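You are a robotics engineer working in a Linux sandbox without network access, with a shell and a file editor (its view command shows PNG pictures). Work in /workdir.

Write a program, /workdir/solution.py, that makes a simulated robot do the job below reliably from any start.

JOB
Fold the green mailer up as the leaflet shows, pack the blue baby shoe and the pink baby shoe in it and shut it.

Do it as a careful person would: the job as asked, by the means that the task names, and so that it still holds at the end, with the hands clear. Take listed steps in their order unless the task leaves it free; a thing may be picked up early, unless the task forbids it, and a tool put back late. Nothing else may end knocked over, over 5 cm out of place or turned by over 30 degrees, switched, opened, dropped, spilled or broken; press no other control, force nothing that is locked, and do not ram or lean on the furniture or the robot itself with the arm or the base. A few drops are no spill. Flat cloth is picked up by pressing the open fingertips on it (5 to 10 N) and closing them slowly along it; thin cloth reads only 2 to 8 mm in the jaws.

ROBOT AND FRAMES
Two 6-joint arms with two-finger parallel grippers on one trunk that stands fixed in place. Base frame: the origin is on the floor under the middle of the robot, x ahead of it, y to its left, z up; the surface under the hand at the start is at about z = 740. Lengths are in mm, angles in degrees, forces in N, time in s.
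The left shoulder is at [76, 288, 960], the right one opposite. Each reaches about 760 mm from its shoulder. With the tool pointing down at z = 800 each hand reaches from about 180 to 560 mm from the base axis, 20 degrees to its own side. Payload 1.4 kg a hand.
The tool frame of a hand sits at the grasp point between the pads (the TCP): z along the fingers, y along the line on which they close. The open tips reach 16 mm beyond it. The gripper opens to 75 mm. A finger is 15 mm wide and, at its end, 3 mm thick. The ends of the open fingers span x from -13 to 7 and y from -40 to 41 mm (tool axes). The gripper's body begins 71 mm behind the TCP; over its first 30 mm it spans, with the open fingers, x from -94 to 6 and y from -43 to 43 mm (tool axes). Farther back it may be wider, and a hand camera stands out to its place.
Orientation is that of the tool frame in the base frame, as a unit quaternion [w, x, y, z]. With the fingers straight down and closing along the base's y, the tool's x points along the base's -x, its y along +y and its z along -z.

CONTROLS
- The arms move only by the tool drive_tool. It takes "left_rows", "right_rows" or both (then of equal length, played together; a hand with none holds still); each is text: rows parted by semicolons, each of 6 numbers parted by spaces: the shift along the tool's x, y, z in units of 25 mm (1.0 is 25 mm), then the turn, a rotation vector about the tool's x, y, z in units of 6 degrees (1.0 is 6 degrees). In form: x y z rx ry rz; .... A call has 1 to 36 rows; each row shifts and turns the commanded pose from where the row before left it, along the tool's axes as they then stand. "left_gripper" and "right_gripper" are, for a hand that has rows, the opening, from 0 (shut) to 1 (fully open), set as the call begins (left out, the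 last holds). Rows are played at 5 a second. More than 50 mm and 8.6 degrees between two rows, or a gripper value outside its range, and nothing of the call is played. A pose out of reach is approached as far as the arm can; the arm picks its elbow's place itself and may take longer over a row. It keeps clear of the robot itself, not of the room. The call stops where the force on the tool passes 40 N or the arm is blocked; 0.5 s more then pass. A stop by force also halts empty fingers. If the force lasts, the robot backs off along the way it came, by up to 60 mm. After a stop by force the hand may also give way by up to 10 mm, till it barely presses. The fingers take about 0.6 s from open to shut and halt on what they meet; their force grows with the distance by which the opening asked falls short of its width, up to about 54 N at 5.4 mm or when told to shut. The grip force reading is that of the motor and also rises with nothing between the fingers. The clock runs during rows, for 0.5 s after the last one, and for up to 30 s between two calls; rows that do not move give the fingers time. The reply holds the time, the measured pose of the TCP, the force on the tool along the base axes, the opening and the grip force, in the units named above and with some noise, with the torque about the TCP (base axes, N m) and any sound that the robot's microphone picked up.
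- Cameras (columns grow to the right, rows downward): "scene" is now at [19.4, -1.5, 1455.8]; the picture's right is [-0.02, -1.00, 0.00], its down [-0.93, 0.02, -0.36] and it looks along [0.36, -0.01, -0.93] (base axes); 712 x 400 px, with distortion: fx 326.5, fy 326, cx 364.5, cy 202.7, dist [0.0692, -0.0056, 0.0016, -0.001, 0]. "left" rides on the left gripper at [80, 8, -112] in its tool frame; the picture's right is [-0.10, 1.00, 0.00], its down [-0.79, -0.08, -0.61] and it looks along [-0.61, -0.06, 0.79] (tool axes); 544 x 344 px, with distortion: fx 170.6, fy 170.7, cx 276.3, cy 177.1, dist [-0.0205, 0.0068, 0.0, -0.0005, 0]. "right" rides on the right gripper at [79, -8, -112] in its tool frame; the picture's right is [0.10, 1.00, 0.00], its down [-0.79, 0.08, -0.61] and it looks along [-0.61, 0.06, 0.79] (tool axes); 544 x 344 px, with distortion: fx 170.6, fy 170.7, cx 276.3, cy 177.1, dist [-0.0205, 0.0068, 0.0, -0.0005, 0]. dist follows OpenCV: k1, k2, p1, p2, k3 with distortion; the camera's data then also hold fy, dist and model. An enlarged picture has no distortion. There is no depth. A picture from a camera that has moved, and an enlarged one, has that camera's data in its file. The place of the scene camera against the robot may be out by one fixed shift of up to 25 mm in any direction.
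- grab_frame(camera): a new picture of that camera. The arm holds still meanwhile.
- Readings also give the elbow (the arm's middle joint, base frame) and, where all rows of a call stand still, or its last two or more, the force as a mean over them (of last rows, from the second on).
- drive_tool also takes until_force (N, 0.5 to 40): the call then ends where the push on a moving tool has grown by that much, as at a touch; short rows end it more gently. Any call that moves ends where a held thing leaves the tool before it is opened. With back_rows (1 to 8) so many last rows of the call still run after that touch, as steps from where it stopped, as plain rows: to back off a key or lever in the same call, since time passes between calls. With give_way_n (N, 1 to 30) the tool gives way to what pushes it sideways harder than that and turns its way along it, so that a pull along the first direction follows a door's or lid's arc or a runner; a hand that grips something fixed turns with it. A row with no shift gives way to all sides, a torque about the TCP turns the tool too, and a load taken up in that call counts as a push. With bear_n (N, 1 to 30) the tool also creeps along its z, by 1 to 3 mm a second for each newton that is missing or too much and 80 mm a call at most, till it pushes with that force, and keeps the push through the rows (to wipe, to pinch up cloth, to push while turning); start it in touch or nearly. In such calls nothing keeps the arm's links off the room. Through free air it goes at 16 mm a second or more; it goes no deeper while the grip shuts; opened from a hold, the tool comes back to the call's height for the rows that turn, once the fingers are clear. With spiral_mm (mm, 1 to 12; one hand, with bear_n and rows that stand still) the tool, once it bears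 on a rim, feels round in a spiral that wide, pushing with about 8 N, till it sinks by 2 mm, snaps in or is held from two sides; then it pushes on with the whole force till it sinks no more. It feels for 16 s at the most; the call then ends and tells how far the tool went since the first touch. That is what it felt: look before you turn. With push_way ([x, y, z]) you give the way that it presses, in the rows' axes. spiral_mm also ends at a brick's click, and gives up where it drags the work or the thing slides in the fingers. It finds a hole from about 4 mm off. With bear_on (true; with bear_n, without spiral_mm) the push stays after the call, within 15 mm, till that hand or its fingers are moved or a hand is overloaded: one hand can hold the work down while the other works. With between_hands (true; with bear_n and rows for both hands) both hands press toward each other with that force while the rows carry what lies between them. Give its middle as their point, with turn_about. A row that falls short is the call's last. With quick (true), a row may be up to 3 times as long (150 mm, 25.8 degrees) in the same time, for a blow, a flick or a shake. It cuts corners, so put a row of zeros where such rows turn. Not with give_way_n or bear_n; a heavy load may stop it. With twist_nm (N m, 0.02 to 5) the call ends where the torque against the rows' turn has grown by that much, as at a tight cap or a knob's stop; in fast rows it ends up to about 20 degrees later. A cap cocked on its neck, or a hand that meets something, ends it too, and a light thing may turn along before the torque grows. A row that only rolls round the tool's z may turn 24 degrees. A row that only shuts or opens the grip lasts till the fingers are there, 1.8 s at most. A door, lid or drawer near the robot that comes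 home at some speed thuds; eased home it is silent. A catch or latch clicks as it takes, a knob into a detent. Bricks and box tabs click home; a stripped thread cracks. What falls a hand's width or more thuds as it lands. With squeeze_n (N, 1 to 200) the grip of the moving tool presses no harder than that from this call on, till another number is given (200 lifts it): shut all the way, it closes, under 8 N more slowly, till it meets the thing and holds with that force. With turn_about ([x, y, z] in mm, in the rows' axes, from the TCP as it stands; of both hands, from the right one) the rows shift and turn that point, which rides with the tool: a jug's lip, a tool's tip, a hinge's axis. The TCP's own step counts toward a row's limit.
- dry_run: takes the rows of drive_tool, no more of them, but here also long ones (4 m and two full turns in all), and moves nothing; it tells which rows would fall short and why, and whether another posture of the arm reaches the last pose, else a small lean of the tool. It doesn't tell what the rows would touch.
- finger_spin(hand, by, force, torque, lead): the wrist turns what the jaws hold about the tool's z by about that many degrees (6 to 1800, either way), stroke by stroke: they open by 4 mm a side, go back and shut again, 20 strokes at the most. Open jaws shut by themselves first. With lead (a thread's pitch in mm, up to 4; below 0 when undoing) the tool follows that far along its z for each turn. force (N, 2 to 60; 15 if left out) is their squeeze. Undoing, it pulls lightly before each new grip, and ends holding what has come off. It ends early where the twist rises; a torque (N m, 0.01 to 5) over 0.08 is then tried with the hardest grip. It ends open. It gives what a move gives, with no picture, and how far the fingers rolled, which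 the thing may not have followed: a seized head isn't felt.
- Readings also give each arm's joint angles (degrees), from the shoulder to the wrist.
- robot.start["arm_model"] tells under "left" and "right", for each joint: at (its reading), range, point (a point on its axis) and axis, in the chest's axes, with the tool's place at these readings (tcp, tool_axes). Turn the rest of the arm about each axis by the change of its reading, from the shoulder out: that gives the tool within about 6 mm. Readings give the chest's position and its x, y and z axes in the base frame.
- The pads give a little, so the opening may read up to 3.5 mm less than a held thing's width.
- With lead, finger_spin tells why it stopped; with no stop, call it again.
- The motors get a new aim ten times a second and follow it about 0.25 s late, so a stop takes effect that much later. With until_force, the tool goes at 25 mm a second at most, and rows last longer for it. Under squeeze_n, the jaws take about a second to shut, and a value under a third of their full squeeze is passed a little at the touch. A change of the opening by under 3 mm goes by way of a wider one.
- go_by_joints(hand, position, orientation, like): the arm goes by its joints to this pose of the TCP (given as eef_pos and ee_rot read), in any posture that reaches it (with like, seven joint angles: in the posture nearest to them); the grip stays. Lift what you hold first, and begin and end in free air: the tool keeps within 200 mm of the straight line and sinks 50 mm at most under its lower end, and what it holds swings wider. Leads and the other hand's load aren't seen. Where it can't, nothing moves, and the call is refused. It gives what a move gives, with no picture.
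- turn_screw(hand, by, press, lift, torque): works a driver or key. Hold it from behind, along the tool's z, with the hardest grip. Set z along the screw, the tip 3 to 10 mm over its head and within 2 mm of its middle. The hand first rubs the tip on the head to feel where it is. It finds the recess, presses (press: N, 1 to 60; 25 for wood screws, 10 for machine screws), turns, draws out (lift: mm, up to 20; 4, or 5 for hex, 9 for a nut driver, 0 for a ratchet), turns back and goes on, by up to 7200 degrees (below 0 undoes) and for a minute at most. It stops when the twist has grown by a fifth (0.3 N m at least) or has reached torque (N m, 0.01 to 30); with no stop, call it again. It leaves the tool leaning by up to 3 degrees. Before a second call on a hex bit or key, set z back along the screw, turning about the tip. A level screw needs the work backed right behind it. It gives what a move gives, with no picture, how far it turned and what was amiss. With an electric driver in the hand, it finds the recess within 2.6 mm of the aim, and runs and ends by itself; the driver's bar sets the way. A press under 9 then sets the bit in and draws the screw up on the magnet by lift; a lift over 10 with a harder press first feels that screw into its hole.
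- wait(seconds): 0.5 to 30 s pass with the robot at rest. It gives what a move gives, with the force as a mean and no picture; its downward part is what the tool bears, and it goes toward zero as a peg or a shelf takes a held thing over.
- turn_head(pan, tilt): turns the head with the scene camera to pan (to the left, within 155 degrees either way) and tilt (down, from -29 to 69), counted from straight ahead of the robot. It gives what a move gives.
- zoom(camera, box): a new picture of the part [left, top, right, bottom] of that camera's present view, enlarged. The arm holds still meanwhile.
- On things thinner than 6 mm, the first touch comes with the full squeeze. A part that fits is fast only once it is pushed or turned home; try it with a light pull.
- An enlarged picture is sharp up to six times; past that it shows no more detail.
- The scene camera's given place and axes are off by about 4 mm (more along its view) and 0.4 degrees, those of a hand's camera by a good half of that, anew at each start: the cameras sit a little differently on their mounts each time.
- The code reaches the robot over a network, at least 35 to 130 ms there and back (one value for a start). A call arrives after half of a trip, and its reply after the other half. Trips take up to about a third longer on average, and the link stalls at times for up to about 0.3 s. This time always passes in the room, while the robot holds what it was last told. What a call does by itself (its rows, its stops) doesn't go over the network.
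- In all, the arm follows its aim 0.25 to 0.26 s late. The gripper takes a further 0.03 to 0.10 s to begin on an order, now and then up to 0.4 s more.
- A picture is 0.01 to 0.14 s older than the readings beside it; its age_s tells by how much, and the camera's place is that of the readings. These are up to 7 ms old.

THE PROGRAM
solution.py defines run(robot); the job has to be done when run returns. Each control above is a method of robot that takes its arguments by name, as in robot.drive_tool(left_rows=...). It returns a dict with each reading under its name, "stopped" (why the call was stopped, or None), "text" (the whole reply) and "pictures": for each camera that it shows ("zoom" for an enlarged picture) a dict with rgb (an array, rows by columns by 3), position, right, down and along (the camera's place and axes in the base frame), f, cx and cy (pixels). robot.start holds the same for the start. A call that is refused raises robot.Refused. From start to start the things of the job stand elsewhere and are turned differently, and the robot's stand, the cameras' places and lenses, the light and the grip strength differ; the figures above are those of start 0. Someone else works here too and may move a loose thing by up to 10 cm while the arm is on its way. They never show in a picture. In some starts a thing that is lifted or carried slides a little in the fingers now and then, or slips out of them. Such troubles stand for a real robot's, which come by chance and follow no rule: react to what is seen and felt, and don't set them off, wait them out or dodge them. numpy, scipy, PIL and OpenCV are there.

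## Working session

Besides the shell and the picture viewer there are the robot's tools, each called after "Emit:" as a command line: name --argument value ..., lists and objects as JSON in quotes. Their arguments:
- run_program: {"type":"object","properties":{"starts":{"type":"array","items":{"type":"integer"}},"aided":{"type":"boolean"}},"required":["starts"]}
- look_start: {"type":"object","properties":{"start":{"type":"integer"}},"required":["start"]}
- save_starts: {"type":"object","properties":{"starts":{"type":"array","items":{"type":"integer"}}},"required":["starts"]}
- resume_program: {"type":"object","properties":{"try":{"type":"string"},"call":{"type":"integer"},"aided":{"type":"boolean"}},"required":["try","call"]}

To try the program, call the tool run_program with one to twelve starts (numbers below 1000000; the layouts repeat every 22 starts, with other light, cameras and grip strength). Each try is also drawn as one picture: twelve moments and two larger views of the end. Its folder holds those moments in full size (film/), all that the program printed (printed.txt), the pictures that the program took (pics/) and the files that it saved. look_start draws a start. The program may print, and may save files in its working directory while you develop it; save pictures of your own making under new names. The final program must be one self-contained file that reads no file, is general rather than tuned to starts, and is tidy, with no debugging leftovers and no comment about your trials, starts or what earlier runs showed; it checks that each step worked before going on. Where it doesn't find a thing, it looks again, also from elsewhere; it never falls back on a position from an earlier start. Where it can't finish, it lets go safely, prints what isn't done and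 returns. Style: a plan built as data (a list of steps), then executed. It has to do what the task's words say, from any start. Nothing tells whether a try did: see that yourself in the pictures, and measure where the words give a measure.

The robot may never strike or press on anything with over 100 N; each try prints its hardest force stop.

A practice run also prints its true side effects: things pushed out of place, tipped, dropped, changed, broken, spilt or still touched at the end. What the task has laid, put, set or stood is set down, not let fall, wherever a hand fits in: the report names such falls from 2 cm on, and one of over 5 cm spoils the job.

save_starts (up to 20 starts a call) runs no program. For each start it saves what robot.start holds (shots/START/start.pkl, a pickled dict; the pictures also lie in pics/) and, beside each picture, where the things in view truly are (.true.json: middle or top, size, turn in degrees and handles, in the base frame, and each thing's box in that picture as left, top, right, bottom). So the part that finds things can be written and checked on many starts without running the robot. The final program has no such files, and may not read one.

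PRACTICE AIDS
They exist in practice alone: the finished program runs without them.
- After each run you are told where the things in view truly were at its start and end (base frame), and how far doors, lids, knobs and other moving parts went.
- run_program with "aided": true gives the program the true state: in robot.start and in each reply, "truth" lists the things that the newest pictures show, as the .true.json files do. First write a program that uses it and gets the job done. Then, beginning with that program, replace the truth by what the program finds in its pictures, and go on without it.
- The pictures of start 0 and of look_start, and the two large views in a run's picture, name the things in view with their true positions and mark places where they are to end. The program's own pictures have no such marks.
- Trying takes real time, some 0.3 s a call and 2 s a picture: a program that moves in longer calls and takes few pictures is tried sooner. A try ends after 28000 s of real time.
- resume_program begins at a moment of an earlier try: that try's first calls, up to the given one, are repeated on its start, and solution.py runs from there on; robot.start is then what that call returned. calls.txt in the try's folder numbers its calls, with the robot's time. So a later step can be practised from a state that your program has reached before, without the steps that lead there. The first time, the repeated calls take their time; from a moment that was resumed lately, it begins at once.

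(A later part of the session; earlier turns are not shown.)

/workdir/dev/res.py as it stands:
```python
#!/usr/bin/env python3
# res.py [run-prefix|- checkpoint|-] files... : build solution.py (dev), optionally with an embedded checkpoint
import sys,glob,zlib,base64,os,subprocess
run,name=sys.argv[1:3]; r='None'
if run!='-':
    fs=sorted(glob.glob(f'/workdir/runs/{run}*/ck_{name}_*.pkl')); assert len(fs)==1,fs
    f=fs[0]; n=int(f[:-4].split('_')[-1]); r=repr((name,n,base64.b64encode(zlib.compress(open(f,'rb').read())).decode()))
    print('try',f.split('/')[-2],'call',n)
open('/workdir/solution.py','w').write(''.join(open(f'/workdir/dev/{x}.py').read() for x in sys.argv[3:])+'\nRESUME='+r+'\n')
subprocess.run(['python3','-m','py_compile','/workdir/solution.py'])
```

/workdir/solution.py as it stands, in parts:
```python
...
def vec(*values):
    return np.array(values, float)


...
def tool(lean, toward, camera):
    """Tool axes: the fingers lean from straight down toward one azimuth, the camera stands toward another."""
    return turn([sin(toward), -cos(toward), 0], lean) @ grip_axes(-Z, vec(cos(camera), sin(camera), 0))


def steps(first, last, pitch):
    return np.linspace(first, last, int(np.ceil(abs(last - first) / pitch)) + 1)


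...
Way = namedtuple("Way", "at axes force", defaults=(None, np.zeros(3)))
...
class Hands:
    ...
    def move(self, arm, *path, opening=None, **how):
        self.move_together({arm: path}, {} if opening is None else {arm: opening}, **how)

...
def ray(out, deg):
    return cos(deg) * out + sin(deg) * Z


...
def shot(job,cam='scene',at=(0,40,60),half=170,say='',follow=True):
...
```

Emit:
resume_program --try "032_start12" --call 48 --aided true

```text
start 12: the program ran to its end; ended at 281 s after 67 calls; force stops 0; side effects: shoe mailer is still touched; picture: runs/036_start12/film.png
truly, at the start (base frame, mm): green mailer middle [386.0, -37.0, 741.0], turned -80.0 degrees; blue baby shoe middle [400.0, 349.0, 768.0], turned -22.0 degrees; green mailer inside top [390.0, -37.0, 743.0], turned -80.0 degrees; pink baby shoe middle [468.0, -381.0, 768.0], turned -26.0 degrees; green mailer right front ear middle [309.0, -167.0, 741.0], turned to -0.0 degrees (shut 90.0, open 0.0); green mailer left wall top middle [356.0, 125.0, 741.0], turned to 0.0 degrees (shut 90.0, open 0.0); green mailer left inner wall middle [349.0, 163.0, 741.0], turned to 0.0 degrees (shut 90.0, open 0.0); green mailer left outer wall middle [363.0, 86.0, 741.0], turned to -0.0 degrees (shut 90.0, open 0.0); green mailer left front ear middle [268.0, 57.0, 741.0], turned to -0.0 degrees (shut 90.0, open 0.0); green mailer front wall middle [288.0, -55.0, 741.0], turned to 0.0 degrees (shut 90.0, open 0.0); green mailer right outer wall middle [409.0, -160.0, 741.0], turned to 0.0 degrees (shut 90.0, open 0.0); green mailer right wall top middle [416.0, -199.0, 741.0], turned to 0.0 degrees (shut 90.0, open 0.0); green mailer right inner wall middle [423.0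, -238.0, 741.0], turned to 0.0 degrees (shut 90.0, open 0.0); green mailer left back ear middle [463.0, 93.0, 741.0], turned to 0.0 degrees (shut 90.0, open 0.0); green mailer right back ear middle [504.0, -131.0, 741.0], turned to 0.0 degrees (shut 90.0, open 0.0); green mailer back wall middle [485.0, -19.0, 741.0], turned to -0.0 degrees (shut 90.0, open 0.0)
truly, at the end (base frame, mm): green mailer middle [400.0, -3.0, 741.0], turned -88.0 degrees; blue baby shoe middle [400.0, 349.0, 768.0], turned -22.0 degrees; green mailer inside top [404.0, -3.0, 743.0], turned -88.0 degrees; pink baby shoe middle [468.0, -381.0, 768.0], turned -26.0 degrees; green mailer front wall middle [300.0, -5.0, 741.0], turned to 0.0 degrees (shut 90.0, open 0.0); green mailer left front ear middle [298.0, 109.0, 742.0], turned to 0.0 degrees (shut 90.0, open 0.0); green mailer left outer wall middle [396.0, 122.0, 742.0], turned to 0.0 degrees (shut 90.0, open 0.0); green mailer right front ear middle [303.0, -88.0, 770.0], turned to 94.4 degrees (shut 90.0, open 0.0); green mailer left wall top middle [395.0, 162.0, 742.0], turned to -0.1 degrees (shut 90.0, open 0.0); green mailer right wall top middle [403.0, -119.0, 813.0], turned to 1.5 degrees (shut 90.0, open 0.0); green mailer right outer wall middle [402.0, -105.0, 776.0], turned to 68.1 degrees (shut 90.0, open 0.0); green mailer back wall middle [500.0, 0.0, 742.0], turned to -0.0 degrees (shut 90.0, open 0.0); green mailer right inner wall middle [403.0, -123.0, 852.0], turned to 16.5 degrees (shut 90.0, open 0.0); green mailer right back ear middle [502.0, -114.0, 742.0], turned to 0.0 degrees (shut 90.0, open 0.0); green mailer left back ear middle [496.0, 114.0, 742.0], turned to 0.0 degrees (shut 90.0, open 0.0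); green mailer left inner wall middle [394.0, 200.0, 751.0], turned to 15.0 degrees (shut 90.0, open 0.0)
truly, parts that move: green mailer right front ear turns from 90 (shut) to 0 (open) degrees: -0 at the start, -0 to 157.5 on the way, 94.4 at the end; green mailer left wall top turns from 90 (shut) to 0 (open) degrees: 0 at the start, -0.1 to 12.3 on the way, -0.1 at the end; green mailer left inner wall turns from 90 (shut) to 0 (open) degrees: 0 at the start, -0.1 to 38.8 on the way, 15 at the end; green mailer left outer wall turns from 90 (shut) to 0 (open) degrees: -0 at the start, -0 to -0 on the way, 0 at the end; green mailer left front ear turns from 90 (shut) to 0 (open) degrees: -0 at the start, -0 to -0 on the way, 0 at the end; green mailer front wall turns from 90 (shut) to 0 (open) degrees: 0 at the start, 0 to 1.4 on the way, 0 at the end; green mailer right outer wall turns from 90 (shut) to 0 (open) degrees: 0 at the start, 0 to 118.1 on the way, 68.1 at the end; green mailer right wall top turns from 90 (shut) to 0 (open) degrees: 0 at the start, -0.1 to 12.8 on the way, 1.5 at the end
 [54]  400,-1,-89  Linn=15 Rinn=14 
   push r aim [141.5 -95.   -1.3] err [ 0.5 -2.7 -0.4] F [ 9.4 -0.5  6.1] w61
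   pried r aim [112.9 -95.   48.4] err [ 9.8 -2.1 -5. ] F [7.3 2.2 3.2] w61
 [66] pried 400,-1,-89  Linn=15 RFear=22 Rinn=14 
 [68] at 60 400,-1,-89  Linn=15 RFear=63 Rinn=14 
 [70] free 400,-1,-89  Linn=15 RFear=25 Rinn=14 
 [72] at 90 400,-1,-89  fro=1 Linn=15 RFear=90 Rinn=14 
 [74] free 400,-1,-89  Linn=15 RFear=45 Rinn=14 
 [77] at 90 400,-1,-89  Linn=15 RFear=90 Rinn=14 
 [79] free 400,-1,-89  Linn=15 RFear=52 Rinn=14 
 [81] at 125 400,-1,-89  Linn=15 RFear=122 Rinn=14 
 [83] free 400,-1,-89  Linn=15 RFear=62 Rinn=14 
 [85] at 165 400,-2,-89  Linn=15 RFear=156 Rinn=14 
 [87] free 400,-2,-89  Linn=15 RFear=82 Rinn=14 
 [90] at 165 400,-2,-89  Linn=15 RFear=158 Rinn=14 
 [92] free 400,-2,-89  Linn=15 RFear=94 Rinn=14 
 [94] later 400,-2,-89  Linn=15 RFear=94 Rinn=14 
 [100] at 70 400,-2,-89  Linn=15 RFear=94 Rinn=34 Rout=48 Rtop=11 
 [102] free 400,-2,-89  Linn=15 RFear=94 Rinn=14 Rout=10 
 [104] at 100 400,-2,-89  Linn=15 RFear=94 Rinn=25 Rout=84 Rtop=6 
 [106] free 400,-2,-88  Linn=15 RFear=94 Rinn=16 Rout=39 Rtop=1 
 [108] at 130 400,-2,-88  Linn=15 RFear=94 Rinn=23 Rout=116 Rtop=5 
 [110] free 400,-2,-88  Linn=15 RFear=94 Rinn=16 Rout=57 Rtop=1 
 [113] at 130 400,-3,-88  Linn=15 RFear=94 Rinn=21 Rout=118 Rtop=4 
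 [115] free 400,-3,-88  Linn=15 RFear=94 Rinn=16 Rout=68 Rtop=2
```

```bash
cd /workdir/dev
cat > e.py <<'EOF'
def experiment(job,at):
    h=job.hands; L,R=h.both
    def arc(c,l,a):
        k=max(0,1-a/60)
        return Way(c+(l-12+12*k)*ray(U,a)+4*ray(U,a-90)-11*k*Z,tool(25-min(a,120)/6,180,-90),-2*k*ray(U,a))
    c=vec(84.2,-105,1.3)
    for top,hold in ((90,0),(90,0),(90,0),(90,10),(90,30),(90,90),(15,60),(180,0),(180,10),(180,30)):
        h.move(R,*[arc(c,59,x) for x in steps(15,top,10)],pace=12,rest=1)
        for k in range(0,hold,30): job.robot.wait(seconds=min(hold,30))
        shot(job,'right',say='at %d %ds'%(top,hold))
        h.move(R,*[arc(c,59,x) for x in steps(top,15,10)],vec(158,-105,7),pace=12,rest=1); shot(job,'right',say='free')
EOF
./res.py 036 ear p0 p1 p2 p3 p5 d0 e
```

```text
try 036_start12 call 66
```

Emit:
resume_program --try "036_start12" --call 66 --aided true

```text
start 12: the program ran to its end; ended at 408 s after 49 calls; force stops 0; side effects: shoe mailer is still touched; picture: runs/037_start12/film.png
truly, at the start (base frame, mm): green mailer middle [386.0, -37.0, 741.0], turned -80.0 degrees; blue baby shoe middle [400.0, 349.0, 768.0], turned -22.0 degrees; green mailer inside top [390.0, -37.0, 743.0], turned -80.0 degrees; pink baby shoe middle [468.0, -381.0, 768.0], turned -26.0 degrees; green mailer right front ear middle [309.0, -167.0, 741.0], turned to -0.0 degrees (shut 90.0, open 0.0); green mailer left wall top middle [356.0, 125.0, 741.0], turned to 0.0 degrees (shut 90.0, open 0.0); green mailer left inner wall middle [349.0, 163.0, 741.0], turned to 0.0 degrees (shut 90.0, open 0.0); green mailer left outer wall middle [363.0, 86.0, 741.0], turned to -0.0 degrees (shut 90.0, open 0.0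); green mailer left front ear middle [268.0, 57.0, 741.0], turned to -0.0 degrees (shut 90.0, open 0.0); green mailer front wall middle [288.0, -55.0, 741.0], turned to 0.0 degrees (shut 90.0, open 0.0); green mailer right outer wall middle [409.0, -160.0, 741.0], turned to 0.0 degrees (shut 90.0, open 0.0); green mailer right wall top middle [416.0, -199.0, 741.0], turned to 0.0 degrees (shut 90.0, open 0.0); green mailer right inner wall middle [423.0, -238.0, 741.0], turned to 0.0 degrees (shut 90.0, open 0.0); green mailer left back ear middle [463.0, 93.0, 741.0], turned to 0.0 degrees (shut 90.0, open 0.0); green mailer right back ear middle [504.0, -131.0, 741.0], turned to 0.0 degrees (shut 90.0, open 0.0); green mailer back wall middle [485.0, -19.0, 741.0], turned to -0.0 degrees (shut 90.0, open 0.0)
truly, at the end (base frame, mm): green mailer middle [400.0, -3.0, 741.0], turned -89.0 degrees; blue baby shoe middle [400.0, 349.0, 768.0], turned -22.0 degrees; green mailer inside top [404.0, -3.0, 743.0], turned -89.0 degrees; pink baby shoe middle [468.0, -381.0, 768.0], turned -26.0 degrees; green mailer front wall middle [300.0, -5.0, 741.0], turned to 0.0 degrees (shut 90.0, open 0.0); green mailer right front ear middle [302.0, -83.0, 770.0], turned to 103.8 degrees (shut 90.0, open 0.0); green mailer left front ear middle [298.0, 109.0, 742.0], turned to 0.0 degrees (shut 90.0, open 0.0); green mailer left outer wall middle [397.0, 122.0, 742.0], turned to 0.0 degrees (shut 90.0, open 0.0); green mailer right wall top middle [404.0, -168.0, 742.0], turned to -0.1 degrees (shut 90.0, open 0.0); green mailer right inner wall middle [405.0, -206.0, 750.0], turned to 13.7 degrees (shut 90.0, open 0.0); green mailer right outer wall middle [403.0, -128.0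, 742.0], turned to 0.0 degrees (shut 90.0, open 0.0); green mailer left wall top middle [396.0, 162.0, 742.0], turned to -0.1 degrees (shut 90.0, open 0.0); green mailer back wall middle [500.0, 0.0, 742.0], turned to -0.0 degrees (shut 90.0, open 0.0); green mailer left back ear middle [496.0, 113.0, 742.0], turned to 0.0 degrees (shut 90.0, open 0.0); green mailer left inner wall middle [395.0, 200.0, 751.0], turned to 15.0 degrees (shut 90.0, open 0.0); green mailer right back ear middle [502.0, -114.0, 742.0], turned to -0.0 degrees (shut 90.0, open 0.0)
truly, parts that move: green mailer right front ear turns from 90 (shut) to 0 (open) degrees: -0 at the start, -0 to 172 on the way, 103.8 at the end; green mailer left wall top turns from 90 (shut) to 0 (open) degrees: 0 at the start, -0.1 to 0 on the way, -0.1 at the end; green mailer left inner wall turns from 90 (shut) to 0 (open) degrees: 0 at the start, 0 to 15.1 on the way, 15 at the end; green mailer left outer wall turns from 90 (shut) to 0 (open) degrees: -0 at the start, -0 to -0 on the way, 0 at the end; green mailer left front ear turns from 90 (shut) to 0 (open) degrees: -0 at the start, -0 to -0 on the way, 0 at the end; green mailer front wall turns from 90 (shut) to 0 (open) degrees: 0 at the start, 0 to 1.8 on the way, 0 at the end; green mailer right outer wall turns from 90 (shut) to 0 (open) degrees: 0 at the start, 0 to 0 on the way, 0 at the end; green mailer right wall top turns from 90 (shut) to 0 (open) degrees: 0 at the start, -0.1 to 0 on the way, -0.1 at the end
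 [68] at 90 0s 400,-1,-89  fro=2 Linn=15 RFear=90 Rinn=14 
 [70] free 400,-1,-89  Linn=15 RFear=45 Rinn=14 
 [72] at 90 0s 400,-1,-89  Linn=15 RFear=90 Rinn=14 
 [74] free 400,-1,-89  Linn=15 RFear=47 Rinn=14 
 [76] at 90 0s 400,-1,-89  Linn=15 RFear=90 Rinn=14 
 [78] free 400,-1,-89  Linn=15 RFear=49 Rinn=14 
 [81] at 90 10s 400,-1,-89  Linn=15 RFear=89 Rinn=14 
 [83] free 400,-1,-89  Linn=15 RFear=51 Rinn=14 
 [86] at 90 30s 400,-2,-89  Linn=15 RFear=90 Rinn=14 
 [88] free 400,-2,-89  Linn=15 RFear=52 Rinn=14 
 [93] at 90 90s 400,-2,-89  Linn=15 RFear=89 Rinn=14 
 [95] free 400,-2,-89  Linn=15 RFear=52 Rinn=14 
 [99] at 15 60s 400,-3,-89  Linn=15 RFear=52 Rinn=14 
 [101] free 400,-3,-89  Linn=15 RFear=52 Rinn=14 
 [103] at 180 0s 400,-3,-89  Linn=15 RFear=170 Rinn=14 
 [105] free 400,-3,-89  Linn=15 RFear=90 Rinn=14 
 [108] at 180 10s 400,-3,-89  Linn=15 RFear=170 Rinn=14 
 [110] free 400,-3,-89  Linn=15 RFear=102 Rinn=14 
 [113] at 180 30s 400,-3,-89  Linn=15 RFear=172 Rinn=14 
 [115] free 400,-3,-89  Linn=15 RFear=104 Rinn=14
```

```bash
cd /workdir/dev; ls; wc -l *.py; cat p0.py p1.py
```

```text
d0.py
e.py
geo.py
last.sh
lib0.py
lib1.py
lib2.py
lib3.py
mk.sh
mont.py
p0.py
p1.py
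p2.py
p3.py
p5.py
res.py
t1.py
t2.py
t3.py
t4.py
util.py
   60 d0.py
   11 e.py
   23 geo.py
   57 lib0.py
   51 lib1.py
   24 lib2.py
   79 lib3.py
   12 mont.py
   68 p0.py
  115 p1.py
  225 p2.py
  141 p3.py
   62 p5.py
   10 res.py
   38 t1.py
    6 t2.py
    6 t3.py
   11 t4.py
   13 util.py
 1012 total
"""Folds the green mailer, packs both baby shoes in it and shuts it."""
from collections import namedtuple

import cv2
import numpy as np
from scipy import ndimage
from scipy.optimize import least_squares
from scipy.spatial.transform import Rotation

TABLE_Z = 740.0
U, V, Z = np.eye(3)


class Failed(Exception):
    """A step did not reach its goal."""


# ---------------------------------------------------------------- geometry

def vec(*values):
    return np.array(values, float)


def unit(v):
    return np.asarray(v, float) / np.linalg.norm(v)


def sin(deg):
    return np.sin(np.radians(deg))


def cos(deg):
    return np.cos(np.radians(deg))


def wrap(deg):
    return (deg + 180) % 360 - 180


def turn(axis, deg):
    x, y, z = unit(axis)
    k = np.array([[0, -z, y], [z, 0, -x], [-y, x, 0]])
    return np.eye(3) + sin(deg) * k + (1 - cos(deg)) * k @ k


def rotvec(matrix):
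    return Rotation.from_matrix(matrix).as_rotvec()


def rotmat(vector):
    return Rotation.from_rotvec(vector).as_matrix()


def grip_axes(along, camera):
    """Tool axes with the fingers pointing `along` and the hand's camera on the side `camera`."""
    z = unit(along)
    x = unit(camera - np.dot(camera, z) * z)
    return np.column_stack([x, np.cross(z, x), z])


def tool(lean, toward, camera):
    """Tool axes: the fingers lean from straight down toward one azimuth, the camera stands toward another."""
    return turn([sin(toward), -cos(toward), 0], lean) @ grip_axes(-Z, vec(cos(camera), sin(camera), 0))


def steps(first, last, pitch):
    return np.linspace(first, last, int(np.ceil(abs(last - first) / pitch)) + 1)


# ---------------------------------------------------------------- the mailer
# Mailer frame: origin under the middle of the base, u to the right, v toward the lid, z up.

CARD = 2.6
Panel = namedtuple("Panel", "parent hinge out outline")


def both_halves(half):
    return half + [(-u, v) for u, v in half[::-1]]


def cut_blank():
    """The panels of the flat blank: each one's parent, a point of its crease, the way out from it and its outline."""
    ear = [(84.2, 67), (139.5, 67), (143.5, 71), (143.5, 118.3), (119, 132), (84.2, 134.3)]
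    wing = [(77, 138), (86, 139.5), (97, 144.5), (108, 152), (119, 163), (130, 177), (139.5, 191.5), (139.5, 230),
            (77, 253)]
    panels = {
        "base": (None, (0, 0), V, both_halves([(87.6, -63.7), (87.6, 63.7)])),
        "front": ("base", (0, -63.7), -V, both_halves([(5, -126), (11, -136), (84.2, -136), (84.2, -63.7)])),
        "back": ("base", (0, 63.7), V, both_halves([(84.2, 63.7), (84.2, 136)])),
        "lid": ("back", (0, 136), V, both_halves([(77, 136), (77, 259)])),
        "tuck": ("lid", (0, 259), V, both_halves([(71.7, 259), (71.7, 303), (70, 311), (66, 318), (59, 323), (50, 325)])),
    }
    for name, side in (("right", 1), ("left", -1)):
        for part, parent, outline in (
                ("front ear", "front", [(u, -v) for u, v in ear[::-1]]),
                ("back ear", "back", ear),
                ("wing", "lid", wing),
                ("outer", "base", [(87.6, -65), (160.6, -65), (160.6, 65), (87.6, 65)]),
                ("top", name + " outer", [(160.6, -61), (166.6, -61), (166.6, 61), (160.6, 61)]),
                ("inner", name + " top", [(166.6, -61), (236.8, -57.5), (236.8, 57.5), (166.6, 61)])):
            panels[f"{name} {part}"] = (parent, (side * outline[0][0], 0), side * U,
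                                        [(side * u, v) for u, v in outline[::side]])
    return {name: Panel(parent, vec(*hinge, CARD / 2), out, np.array([(u, v, CARD / 2) for u, v in outline]))
            for name, (parent, hinge, out, outline) in panels.items()}


PANELS = cut_blank()


def inside_outline(outline, points):
    a, b = outline[:, None, :2], np.roll(outline, -1, 0)[:, None, :2]
    x, y = points[None, :, 0], points[None, :, 1]
    rise = b[..., 1] - a[..., 1] + 1e-9
    crossing = ((a[..., 1] > y) != (b[..., 1] > y)) & (x < a[..., 0] + (y - a[..., 1]) * (b[..., 0] - a[..., 0]) / rise)
    return crossing.sum(0) % 2 == 1


def rim_of(outline, pitch=5):
    """Points along an outline, with its direction there."""
    points, directions = [], []
    for a, b in zip(outline, np.roll(outline, -1, 0)):
        count = int(np.linalg.norm(b - a) / pitch)
        points += [a + (b - a) * (k + 0.5) / count for k in range(count)]
        directions += [unit(b - a)] * count
    return np.array(points), np.array(directions)


RIMS = {name: rim_of(panel.outline) for name, panel in PANELS.items()}


class Mailer:
    """Where the mailer lies (base frame) and how far each crease is folded."""

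    def __init__(self, x, y, yaw, folds=None):
        self.x, self.y, self.yaw = x, y, yaw
        self.folds = dict(folds or dict.fromkeys(PANELS, 0.0))

    @property
    def origin(self):
        return vec(self.x, self.y, TABLE_Z)

    @property
    def axes(self):
        return turn(Z, self.yaw)

    def changed(self, shift=(0, 0, 0), **folds):
        return Mailer(self.x + shift[0], self.y + shift[1], self.yaw + shift[2], {**self.folds, **folds})

    def placements(self):
        """For each panel, the turn and shift that take it from the flat blank to the base frame."""
        placed = {None: (self.axes, self.origin)}
        for name, panel in PANELS.items():
            rot, shift = placed[panel.parent]
            fold = turn(np.cross(panel.out, Z), self.folds[name])
            placed[name] = rot @ fold, shift + rot @ (panel.hinge - fold @ panel.hinge)
        del placed[None]
        return placed

    def hits(self, eye, points):
        """For each point, how far along the line from the eye to it the first panel lies (1 is at the point)."""
        nearest = np.full(len(points), np.inf)
        for name, (rot, shift) in self.placements().items():
            start, rays = (eye - shift) @ rot, (points - eye) @ rot
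            share = (CARD / 2 - start[2]) / (rays[:, 2] + 1e-9)
            hit = (share > 0) & inside_outline(PANELS[name].outline, start + share[:, None] * rays)
            nearest = np.where(hit, np.minimum(nearest, share), nearest)
        return nearest

    def rims(self, eye, names=PANELS):
        """Points on the rims of the panels' faces toward the eye, with the way along the rim and the way out of it."""
        placed, found = self.placements(), []
        for name in names:
            rot, shift = placed[name]
            points, along = RIMS[name]
            face = np.sign(((eye - shift) @ rot)[2] - CARD / 2) * CARD / 2 * Z
            found.append([(points + face) @ rot.T + shift, along @ rot.T, np.cross(along, Z) @ rot.T])
        return [np.vstack(column) for column in zip(*found)]

    def silhouette(self, eye):
        points, along, out = self.rims(eye)
        free = np.isinf(self.hits(eye, points + 2.5 * out)) & np.isinf(self.hits(eye, points + 6 * out))
        return points[free], along[free], out[free]
```

```bash
cd /workdir/dev; cat p2.py
```

```text
# ---------------------------------------------------------------- arms

JOINTS = [0, 1, 3, 4, 5, 6]
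JOINT_STIFFNESS = vec(200, 200, 200, 28, 13, 8)  # N m per radian
JOINT_OFFSETS = {"left": vec(0.87, 1.4, -1.6, 1.7, 3.12, -0.85), "right": vec(0.37, -0.6, 1.45, -1.82, 0.72, 2.95)}
FULL_OPENING = 75.0
SHUT_TIP = vec(-1, 0, 16)

# A point of a path: where the working point of the hand is, the tool's axes and the force that it bears with.
Way = namedtuple("Way", "at axes force", defaults=(None, np.zeros(3)))


class Chain:
    """The kinematics of one arm, in the base frame."""

    def __init__(self, model, chest):
        self.zero = np.array(model["at"], float)[JOINTS]
        self.limits = np.array(model["range"], float)[JOINTS]
        self.points = np.array(model["point"], float)[JOINTS] + chest
        self.axes = np.array(model["axis"], float)[JOINTS]
        self.axes /= np.linalg.norm(self.axes, axis=1)[:, None]
        self.tcp = np.array(model["tcp"], float) + chest
        self.tool = Rotation.from_matrix(np.array(model["tool_axes"], float).T).as_matrix()

    def forward(self, q):
        rot, shift, points, axes = np.eye(3), np.zeros(3), [], []
        for angle, axis, point in zip(q - self.zero, self.axes, self.points):
            points.append(rot @ point + shift)
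            axes.append(rot @ axis)
            step = turn(axis, angle)
            shift = shift + rot @ (point - step @ point)
            rot = rot @ step
        return rot @ self.tcp + shift, rot @ self.tool, np.array(points), np.array(axes)

    def inverse(self, at, axes, q):
        """The joint angles of a pose, and how many degrees they stay inside their limits."""
        for _ in range(40):
            tcp, rot, points, joint_axes = self.forward(q)
            miss = np.r_[at - tcp, 150 * rotvec(axes @ rot.T)]
            if np.abs(miss).max() < 0.05:
                break
            jac = np.r_[np.cross(joint_axes, tcp - points).T, 150 * joint_axes.T]
            change = np.degrees(np.linalg.solve(jac.T @ jac + 25 * np.eye(6), jac.T @ miss))
            q = q + change * min(1, 20 / np.abs(change).max())
            q[2] = max(q[2], -10)
        if np.abs(miss).max() > 1:
            return q, -99.0
        return q, min((q - self.limits[:, 0]).min(), (self.limits[:, 1] - q).min())


class Arm:
    """One arm. Its paths are given in its own view of the mailer frame, where u counts toward its own side."""

    def __init__(self, start, name):
        self.name, self.side = name, 1 if name == "right" else -1
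        self.mirror = np.diag([self.side, 1, 1.0])
        self.tool_mirror = np.diag([1, self.side, 1.0])
        self.chain = Chain(start["arm_model"][name], vec(*start["chest position"]))
        self.offsets = JOINT_OFFSETS[name]
        self.mount = np.zeros(6)
        self.tip = SHUT_TIP
        self.read(start)
        self.start_over()

    def read(self, reply):
        w, x, y, z = reply[self.name + "_ee_rot"]
        self.reading = vec(*reply[self.name + "_eef_pos"]), Rotation.from_quat([x, y, z, w]).as_matrix()
        self.angles = vec(*reply[self.name + "_joint angles"])[JOINTS]
        self.force = vec(*reply[self.name + "_wrist_force"])
        self.opening = float(reply[self.name + "_gripper_width"])

    def start_over(self):
        """Takes the measured pose for the commanded one."""
        self.told, self.told_angles, self.bias = self.reading, self.angles, np.zeros(3)
        self.aim = Way(*self.actual())

    def corrected(self, reading, offsets):
        """The true pose of the tool for a pose that the motors read."""
        q, _ = self.chain.inverse(*reading, self.angles)
        return self.chain.forward(q + offsets)[:2]

    def actual(self):
        tcp, axes = self.corrected(self.reading, self.offsets)
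        return tcp + axes @ self.tip, axes

    def work_with(self, tip):
        """Makes another point of the hand the one that paths move."""
        tip = self.tool_mirror @ tip
        self.aim = self.aim._replace(at=self.aim.at + self.aim.axes @ (tip - self.tip))
        self.tip = tip

    def rows_to(self, way):
        """The rows that take the hand to a way point (base frame), allowing for the joints' offsets and give."""
        at = way.at + self.bias
        q, margin = self.chain.inverse(at - way.axes @ self.tip, way.axes, self.told_angles)
        _, _, points, axes = self.chain.forward(q)
        torques = np.cross(axes, at - points) @ way.force / 1000
        goal, goal_axes = self.chain.forward(q - self.offsets + np.degrees(torques / JOINT_STIFFNESS))[:2]
        if margin < 0:
            raise Failed(f"the {self.name} hand cannot reach {np.round(way.at)}")
        at, axes = self.told
        self.told, self.told_angles = (goal, goal_axes), q
        return np.r_[axes.T @ (goal - at) / 25, np.degrees(rotvec(axes.T @ goal_axes)) / 6]


class Hands:
    """Moves the two arms along paths given in the mailer frame."""

    def __init__(self, robot):
        self.robot = robot
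        self.left, self.right = Arm(robot.start, "left"), Arm(robot.start, "right")
        self.both = self.left, self.right
        self.frame = Mailer(390, 0, -90)
        self.heard = ""

    def other(self, arm):
        return self.left if arm is self.right else self.right

    def to_base(self, arm, way, axes):
        way = way if isinstance(way, Way) else Way(way)
        rot = self.frame.axes @ arm.mirror
        axes = axes if way.axes is None else rot @ way.axes @ arm.tool_mirror
        return Way(self.frame.origin + rot @ np.asarray(way.at, float), axes, rot @ np.asarray(way.force, float))

    def own(self, arm, point):
        return arm.mirror @ self.frame.axes.T @ (point - self.frame.origin)

    def where(self, arm):
        return self.own(arm, arm.actual()[0])

    def aimed(self, arm):
        return self.own(arm, arm.aim.at)

    def felt(self, arm):
        return arm.mirror @ self.frame.axes.T @ arm.force

    def move(self, arm, *path, opening=None, **how):
        self.move_together({arm: path}, {} if opening is None else {arm: opening}, **how)

    def move_together(self, paths, openings=None, **how):
        aims = {}
        for arm, path in paths.items():
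            aims[arm] = [arm.aim]
            for way in path:
                aims[arm].append(self.to_base(arm, way, aims[arm][-1].axes))
        self.follow(aims, openings, **how)

    def follow(self, aims, openings=None, pace=30, rest=0, **extra):
        """Plays way points (base frame) at so many mm a row, all arms in step, then `rest` still rows."""
        ways = {arm: [] for arm in aims}
        for k in range(1, max(map(len, aims.values()))):
            legs = {arm: (aim[min(k, len(aim)) - 1], aim[min(k, len(aim) - 1)]) for arm, aim in aims.items()}
            count = 1 + int(max(max(np.linalg.norm(b.at - a.at) / pace, np.linalg.norm(b.force - a.force) / 3,
                                    np.degrees(np.linalg.norm(rotvec(a.axes.T @ b.axes))) / 7) for a, b in legs.values()))
            for arm, (a, b) in legs.items():
                swing = rotvec(a.axes.T @ b.axes)
                ways[arm] += [Way(a.at + t * (b.at - a.at), a.axes @ rotmat(t * swing), a.force + t * (b.force - a.force))
                              for t in np.arange(1, count + 1) / count]
        before = {arm: (arm.told, arm.told_angles) for arm in aims}
        try:
            rows = {arm: [arm.rows_to(way) for way in ways[arm]] + [np.zeros(6)] * rest for arm in aims}
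        except Failed:
            for arm in aims:
                arm.told, arm.told_angles = before[arm]
            raise
        for arm in aims:
            arm.aim = aims[arm][-1]
        extra.update({arm.name + "_gripper": width / FULL_OPENING for arm, width in (openings or {}).items()})
        for k in range(0, max(map(len, rows.values())), 36):
            self.drive({arm: part[k:k + 36] for arm, part in rows.items()}, extra)

    def drive(self, rows, extra):
        texts = {arm.name + "_rows": ";".join(" ".join(f"{x:.4f}" for x in row) for row in part)
                 for arm, part in rows.items()}
        reply = self.robot.drive_tool(**texts, **extra)
        self.take(reply)
        short = [line for line in reply["text"].splitlines() if "out of reach" in line]
        if reply["stopped"] or short:
            for arm in rows:
                arm.start_over()
            raise Failed(f"a move was cut short ({reply['stopped'] or short[0]})")

    def take(self, reply):
        for arm in self.both:
            arm.read(reply)
        self.heard += "".join(line for line in reply["text"].splitlines() if "sound" in line or "heard" in line)

    def settle(self, *arms, within=0.8, tries=3):
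        """Works off what the joints' friction leaves between the aim and the hand."""
        for _ in range(tries):
            misses = {arm: arm.actual()[0] - arm.aim.at for arm in arms}
            if max(np.abs(miss).max() for miss in misses.values()) < within:
                break
            for arm, miss in misses.items():
                arm.bias = np.clip(arm.bias - 0.9 * miss, -15, 15)
            self.follow({arm: [arm.aim] * 2 for arm in arms}, rest=1)

    def travel(self, arm, *path, **how):
        """A move through free air, which needs none of the last pose's corrections."""
        arm.bias = np.zeros(3)
        self.move(arm, *path, **how)

    def touch(self, arm, at, press=5):
        """Sets the hand down near a point; returns the height at which it reads as just touching."""
        self.move(arm, at + 7 * Z, pace=15, rest=2)
        self.settle(arm, within=1.2, tries=2)
        for depth in (3, 6, 9):
            self.move(arm, at - depth * Z, Way(at - depth * Z, None, (3 - press) * Z), pace=5, rest=2)
            if arm.force[2] > 3.5:
                break
        return self.where(arm)[2] + (arm.force[2] - 2) / 7.5

    def press(self, points, newtons, brace=(0, 0, 0)):
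        """Bears down with shut fingertips on a point for each arm, and sideways with the force `brace`."""
        points = {arm: at + np.abs(arm.aim.axes[2]) @ [6, 3, 0] * Z for arm, at in points.items()}
        self.move_together({arm: [at - Z] for arm, at in points.items()}, pace=3, rest=1)
        asked = dict.fromkeys(points, 0)
        for _ in range(4):
            for arm in points:
                asked[arm] += min(0.6 * (newtons - arm.force[2]), 10)
            self.move_together({arm: [Way(at - Z, None, brace - asked[arm] * Z)] for arm, at in points.items()},
                               pace=3, rest=1)
            if min(arm.force[2] for arm in points) > 0.85 * newtons:
                return
```

```bash
cd /workdir/dev; cat p5.py d0.py e.py res.py
```

```text
# ---------------------------------------------------------------- the job

def ray(out, deg):
    return cos(deg) * out + sin(deg) * Z


class Job:
    def __init__(self, robot):
        self.robot = robot
        self.hands = Hands(robot)
        self.left, self.right = self.hands.both

    def park(self, *arms):
        aims = {}
        for arm in arms or self.hands.both:
            arm.work_with(SHUT_TIP)
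            arm.bias = np.zeros(3)
            high = vec(*arm.aim.at[:2], max(arm.aim.at[2], 900))
            aims[arm] = [arm.aim, Way(high, arm.aim.axes), Way(vec(300, -400 * arm.side, 950), tool(0, 0, 180))]
        self.hands.follow(aims, pace=40)

    def hold(self, arm, at, axes, above=50, newtons=24, brace=(0, 0, 0)):
        """Pins the card to the table with the shut fingertips, leaning against a push that is to come."""
        arm.work_with(SHUT_TIP)
        self.hands.travel(arm, Way(at + above * Z, axes), at + 16 * Z, opening=0)
        self.hands.press({arm: at + CARD * Z}, newtons, vec(*brace))

    def let_go(self, arm, height=50):
        at = self.hands.aimed(arm)
        self.hands.move(arm, at + 3 * Z, at + height * Z)

    def pry(self, arm, edge, out, length, axes, top=60, most=10):
        """Lifts a flat flap by friction on its edge, so far that its crease keeps it ajar."""
        hands = self.hands
        arm.work_with(SHUT_TIP + 31 * np.sign(axes[:, 1] @ out) * V)
        hands.travel(arm, Way(edge + 12 * out + 40 * Z, axes), opening=60)
        edge = edge + hands.touch(arm, edge + 10 * out) * Z
        hands.move(arm, *[Way(edge - 2 * out, None, -push * out - down * Z) for push, down in ((4, 3), (6, 4), (8, 5))],
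                   pace=3, rest=2)
        st(self, arm, 'push')
        crease = edge - length * out
        hands.move(arm, *[Way(edge - 2 * out, None, -8 * out - down * Z) for down in (4, 3, 2, 1)],
                   *[Way(crease + (length - 2) * ray(out, a), None, -min(most, 8 + a / 5) * ray(out, a))
                          for a in steps(0, top, 5)], pace=8)
        st(self, arm, 'pried')
        hands.move(arm, crease + (length + 3) * ray(out, top), crease + (length + 25) * ray(out, top))

    def slide(self, goal, arms):
        """Moves the blank, which the arms press on, to a pose nearby."""
        hands, start = self.hands, self.hands.frame
        change = vec(goal.x - start.x, goal.y - start.y, wrap(goal.yaw - start.yaw))
        aims = {arm: [arm.aim] for arm in arms}
        for arm in arms:
            own, bearing = start.axes.T @ (arm.aim.at - start.origin), arm.aim.force[2] * Z
            poses = [start.changed(t * change) for t in np.linspace(0, 1, 3 + int(abs(change[2]) / 10))]
            path = [pose.origin + pose.axes @ own for pose in poses]
            for at, before in zip(path, [2 * path[0] - path[1]] + path):
                aims[arm].append(Way(at, arm.aim.axes, bearing + 3.5 * unit(at - before)))
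        hands.follow(aims, pace=12, rest=1)
        hands.frame = goal


# ---- dev hooks
import pickle, io, base64, zlib, traceback
np.set_printoptions(precision=1, suppress=True, linewidth=200)
class Tap:
    def __init__(s, robot, n=0): s.r=robot; s.n=n; s.start=robot.start; s.Refused=robot.Refused; s.last=robot.start; s.truth=robot.start.get('truth',[])
    def __getattr__(s,name):
        f=getattr(s.r,name)
        def call(**k):
            r=f(**k); s.n+=1; s.last=r
            if r.get('truth') and r.get('pictures'): s.truth=r['truth']
            return r
        return call
class Pk(pickle.Pickler):
    def persistent_id(s,o):
        if isinstance(o,Tap): return 'robot'
        if isinstance(o,type) and globals().get(o.__name__) is o and not o.__module__.startswith(('numpy','scipy')): return o.__name__
def ck(job,name):
    with open(f'ck_{name}_{job.robot.n}.pkl','wb') as f: Pk(f).dump(job)
def unck(robot):
    tap=Tap(robot,RESUME[1])
    class Up(pickle.Unpickler):
        def persistent_load(s,k): return tap if k=='robot' else globals()[k]
    return Up(io.BytesIO(zlib.decompress(base64.b64decode(RESUME[2])))).load()
def short(n):
    n=n.replace('green mailer ','').replace(' wall','').replace('lid wing','wing')
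    return n
def abbr(n): 
    w=n.split(); return ''.join(x[0].upper() for x in w[:-1])+w[-1][:3]
def truth_mailer(job):
    m=job.hands.frame.changed()
    for t in job.robot.truth:
        if t['name']=='green mailer': m.x,m.y,m.yaw=*t['centre'][:2],t['yaw']; m.tilt=t['tilt']
        elif 'now' in t:
            n=short(t['name']); n='tuck' if 'tuck' in n else n
            if n in m.folds: m.folds[n]=t['now']
    return m
def shot(job,cam='scene',at=(0,40,60),half=170,say='',follow=True):
    h=job.hands
    if cam=='scene':
        if not hasattr(job,'dev_scene'):
            p=Picture(job.robot.grab_frame(camera='scene')['pictures']['scene']); p.rgb=p.logs=p.tint=p.green=None; job.dev_scene=p
        c=job.dev_scene.project(h.frame.origin+h.frame.axes@vec(*at)); r=half*0.42
        job.robot.zoom(camera='scene',box=[int(max(0,c[0]-r*1.5)),int(max(0,c[1]-r)),int(min(712,c[0]+r*1.5)),int(min(400,c[1]+r))])
    else: job.robot.zoom(camera=cam,box=[72,0,472,253])
    m=truth_mailer(job)
    seen=[('tuck' if 'tuck' in t['name'] else short(t['name']),t['now']) for t in job.robot.truth if 'now' in t]
    print(' [%d]'%job.robot.n,say,'%.0f,%.0f,%.0f'%(m.x,m.y,m.yaw),'tilt%s'%m.tilt if getattr(m,'tilt',0) else '',' '.join('%s=%.0f'%(abbr(n),a) for n,a in sorted(seen) if abs(a)>0.9),h.heard); h.heard=''
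    if follow: h.frame=m
    else: h.frame.folds=m.folds
def st(job,arm,say=''):
    h=job.hands; print('  ',say,arm.name[0],'aim',h.aimed(arm),'err',h.where(arm)-h.aimed(arm),'F',h.felt(arm),'w%.0f'%arm.opening)
def run(robot):
    job=unck(robot) if RESUME else Job(Tap(robot))
    try: experiment(job,RESUME[0] if RESUME else None)
    except Failed as e:
        print('FAILED',e,[f.name+':%d'%f.lineno for f in traceback.extract_tb(e.__traceback__)][2:-1])
        for a in job.hands.both: st(job,a)
        shot(job)
def experiment(job,at):
    h=job.hands; L,R=h.both
    def arc(c,l,a):
        k=max(0,1-a/60)
        return Way(c+(l-12+12*k)*ray(U,a)+4*ray(U,a-90)-11*k*Z,tool(25-min(a,120)/6,180,-90),-2*k*ray(U,a))
    c=vec(84.2,-105,1.3)
    for top,hold in ((90,0),(90,0),(90,0),(90,10),(90,30),(90,90),(15,60),(180,0),(180,10),(180,30)):
        h.move(R,*[arc(c,59,x) for x in steps(15,top,10)],pace=12,rest=1)
        for k in range(0,hold,30): job.robot.wait(seconds=min(hold,30))
        shot(job,'right',say='at %d %ds'%(top,hold))
        h.move(R,*[arc(c,59,x) for x in steps(top,15,10)],vec(158,-105,7),pace=12,rest=1); shot(job,'right',say='free')
#!/usr/bin/env python3
# res.py [run-prefix|- checkpoint|-] files... : build solution.py (dev), optionally with an embedded checkpoint
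import sys,glob,zlib,base64,os,subprocess
run,name=sys.argv[1:3]; r='None'
if run!='-':
    fs=sorted(glob.glob(f'/workdir/runs/{run}*/ck_{name}_*.pkl')); assert len(fs)==1,fs
    f=fs[0]; n=int(f[:-4].split('_')[-1]); r=repr((name,n,base64.b64encode(zlib.compress(open(f,'rb').read())).decode()))
    print('try',f.split('/')[-2],'call',n)
open('/workdir/solution.py','w').write(''.join(open(f'/workdir/dev/{x}.py').read() for x in sys.argv[3:])+'\nRESUME='+r+'\n')
subprocess.run(['python3','-m','py_compile','/workdir/solution.py'])
```

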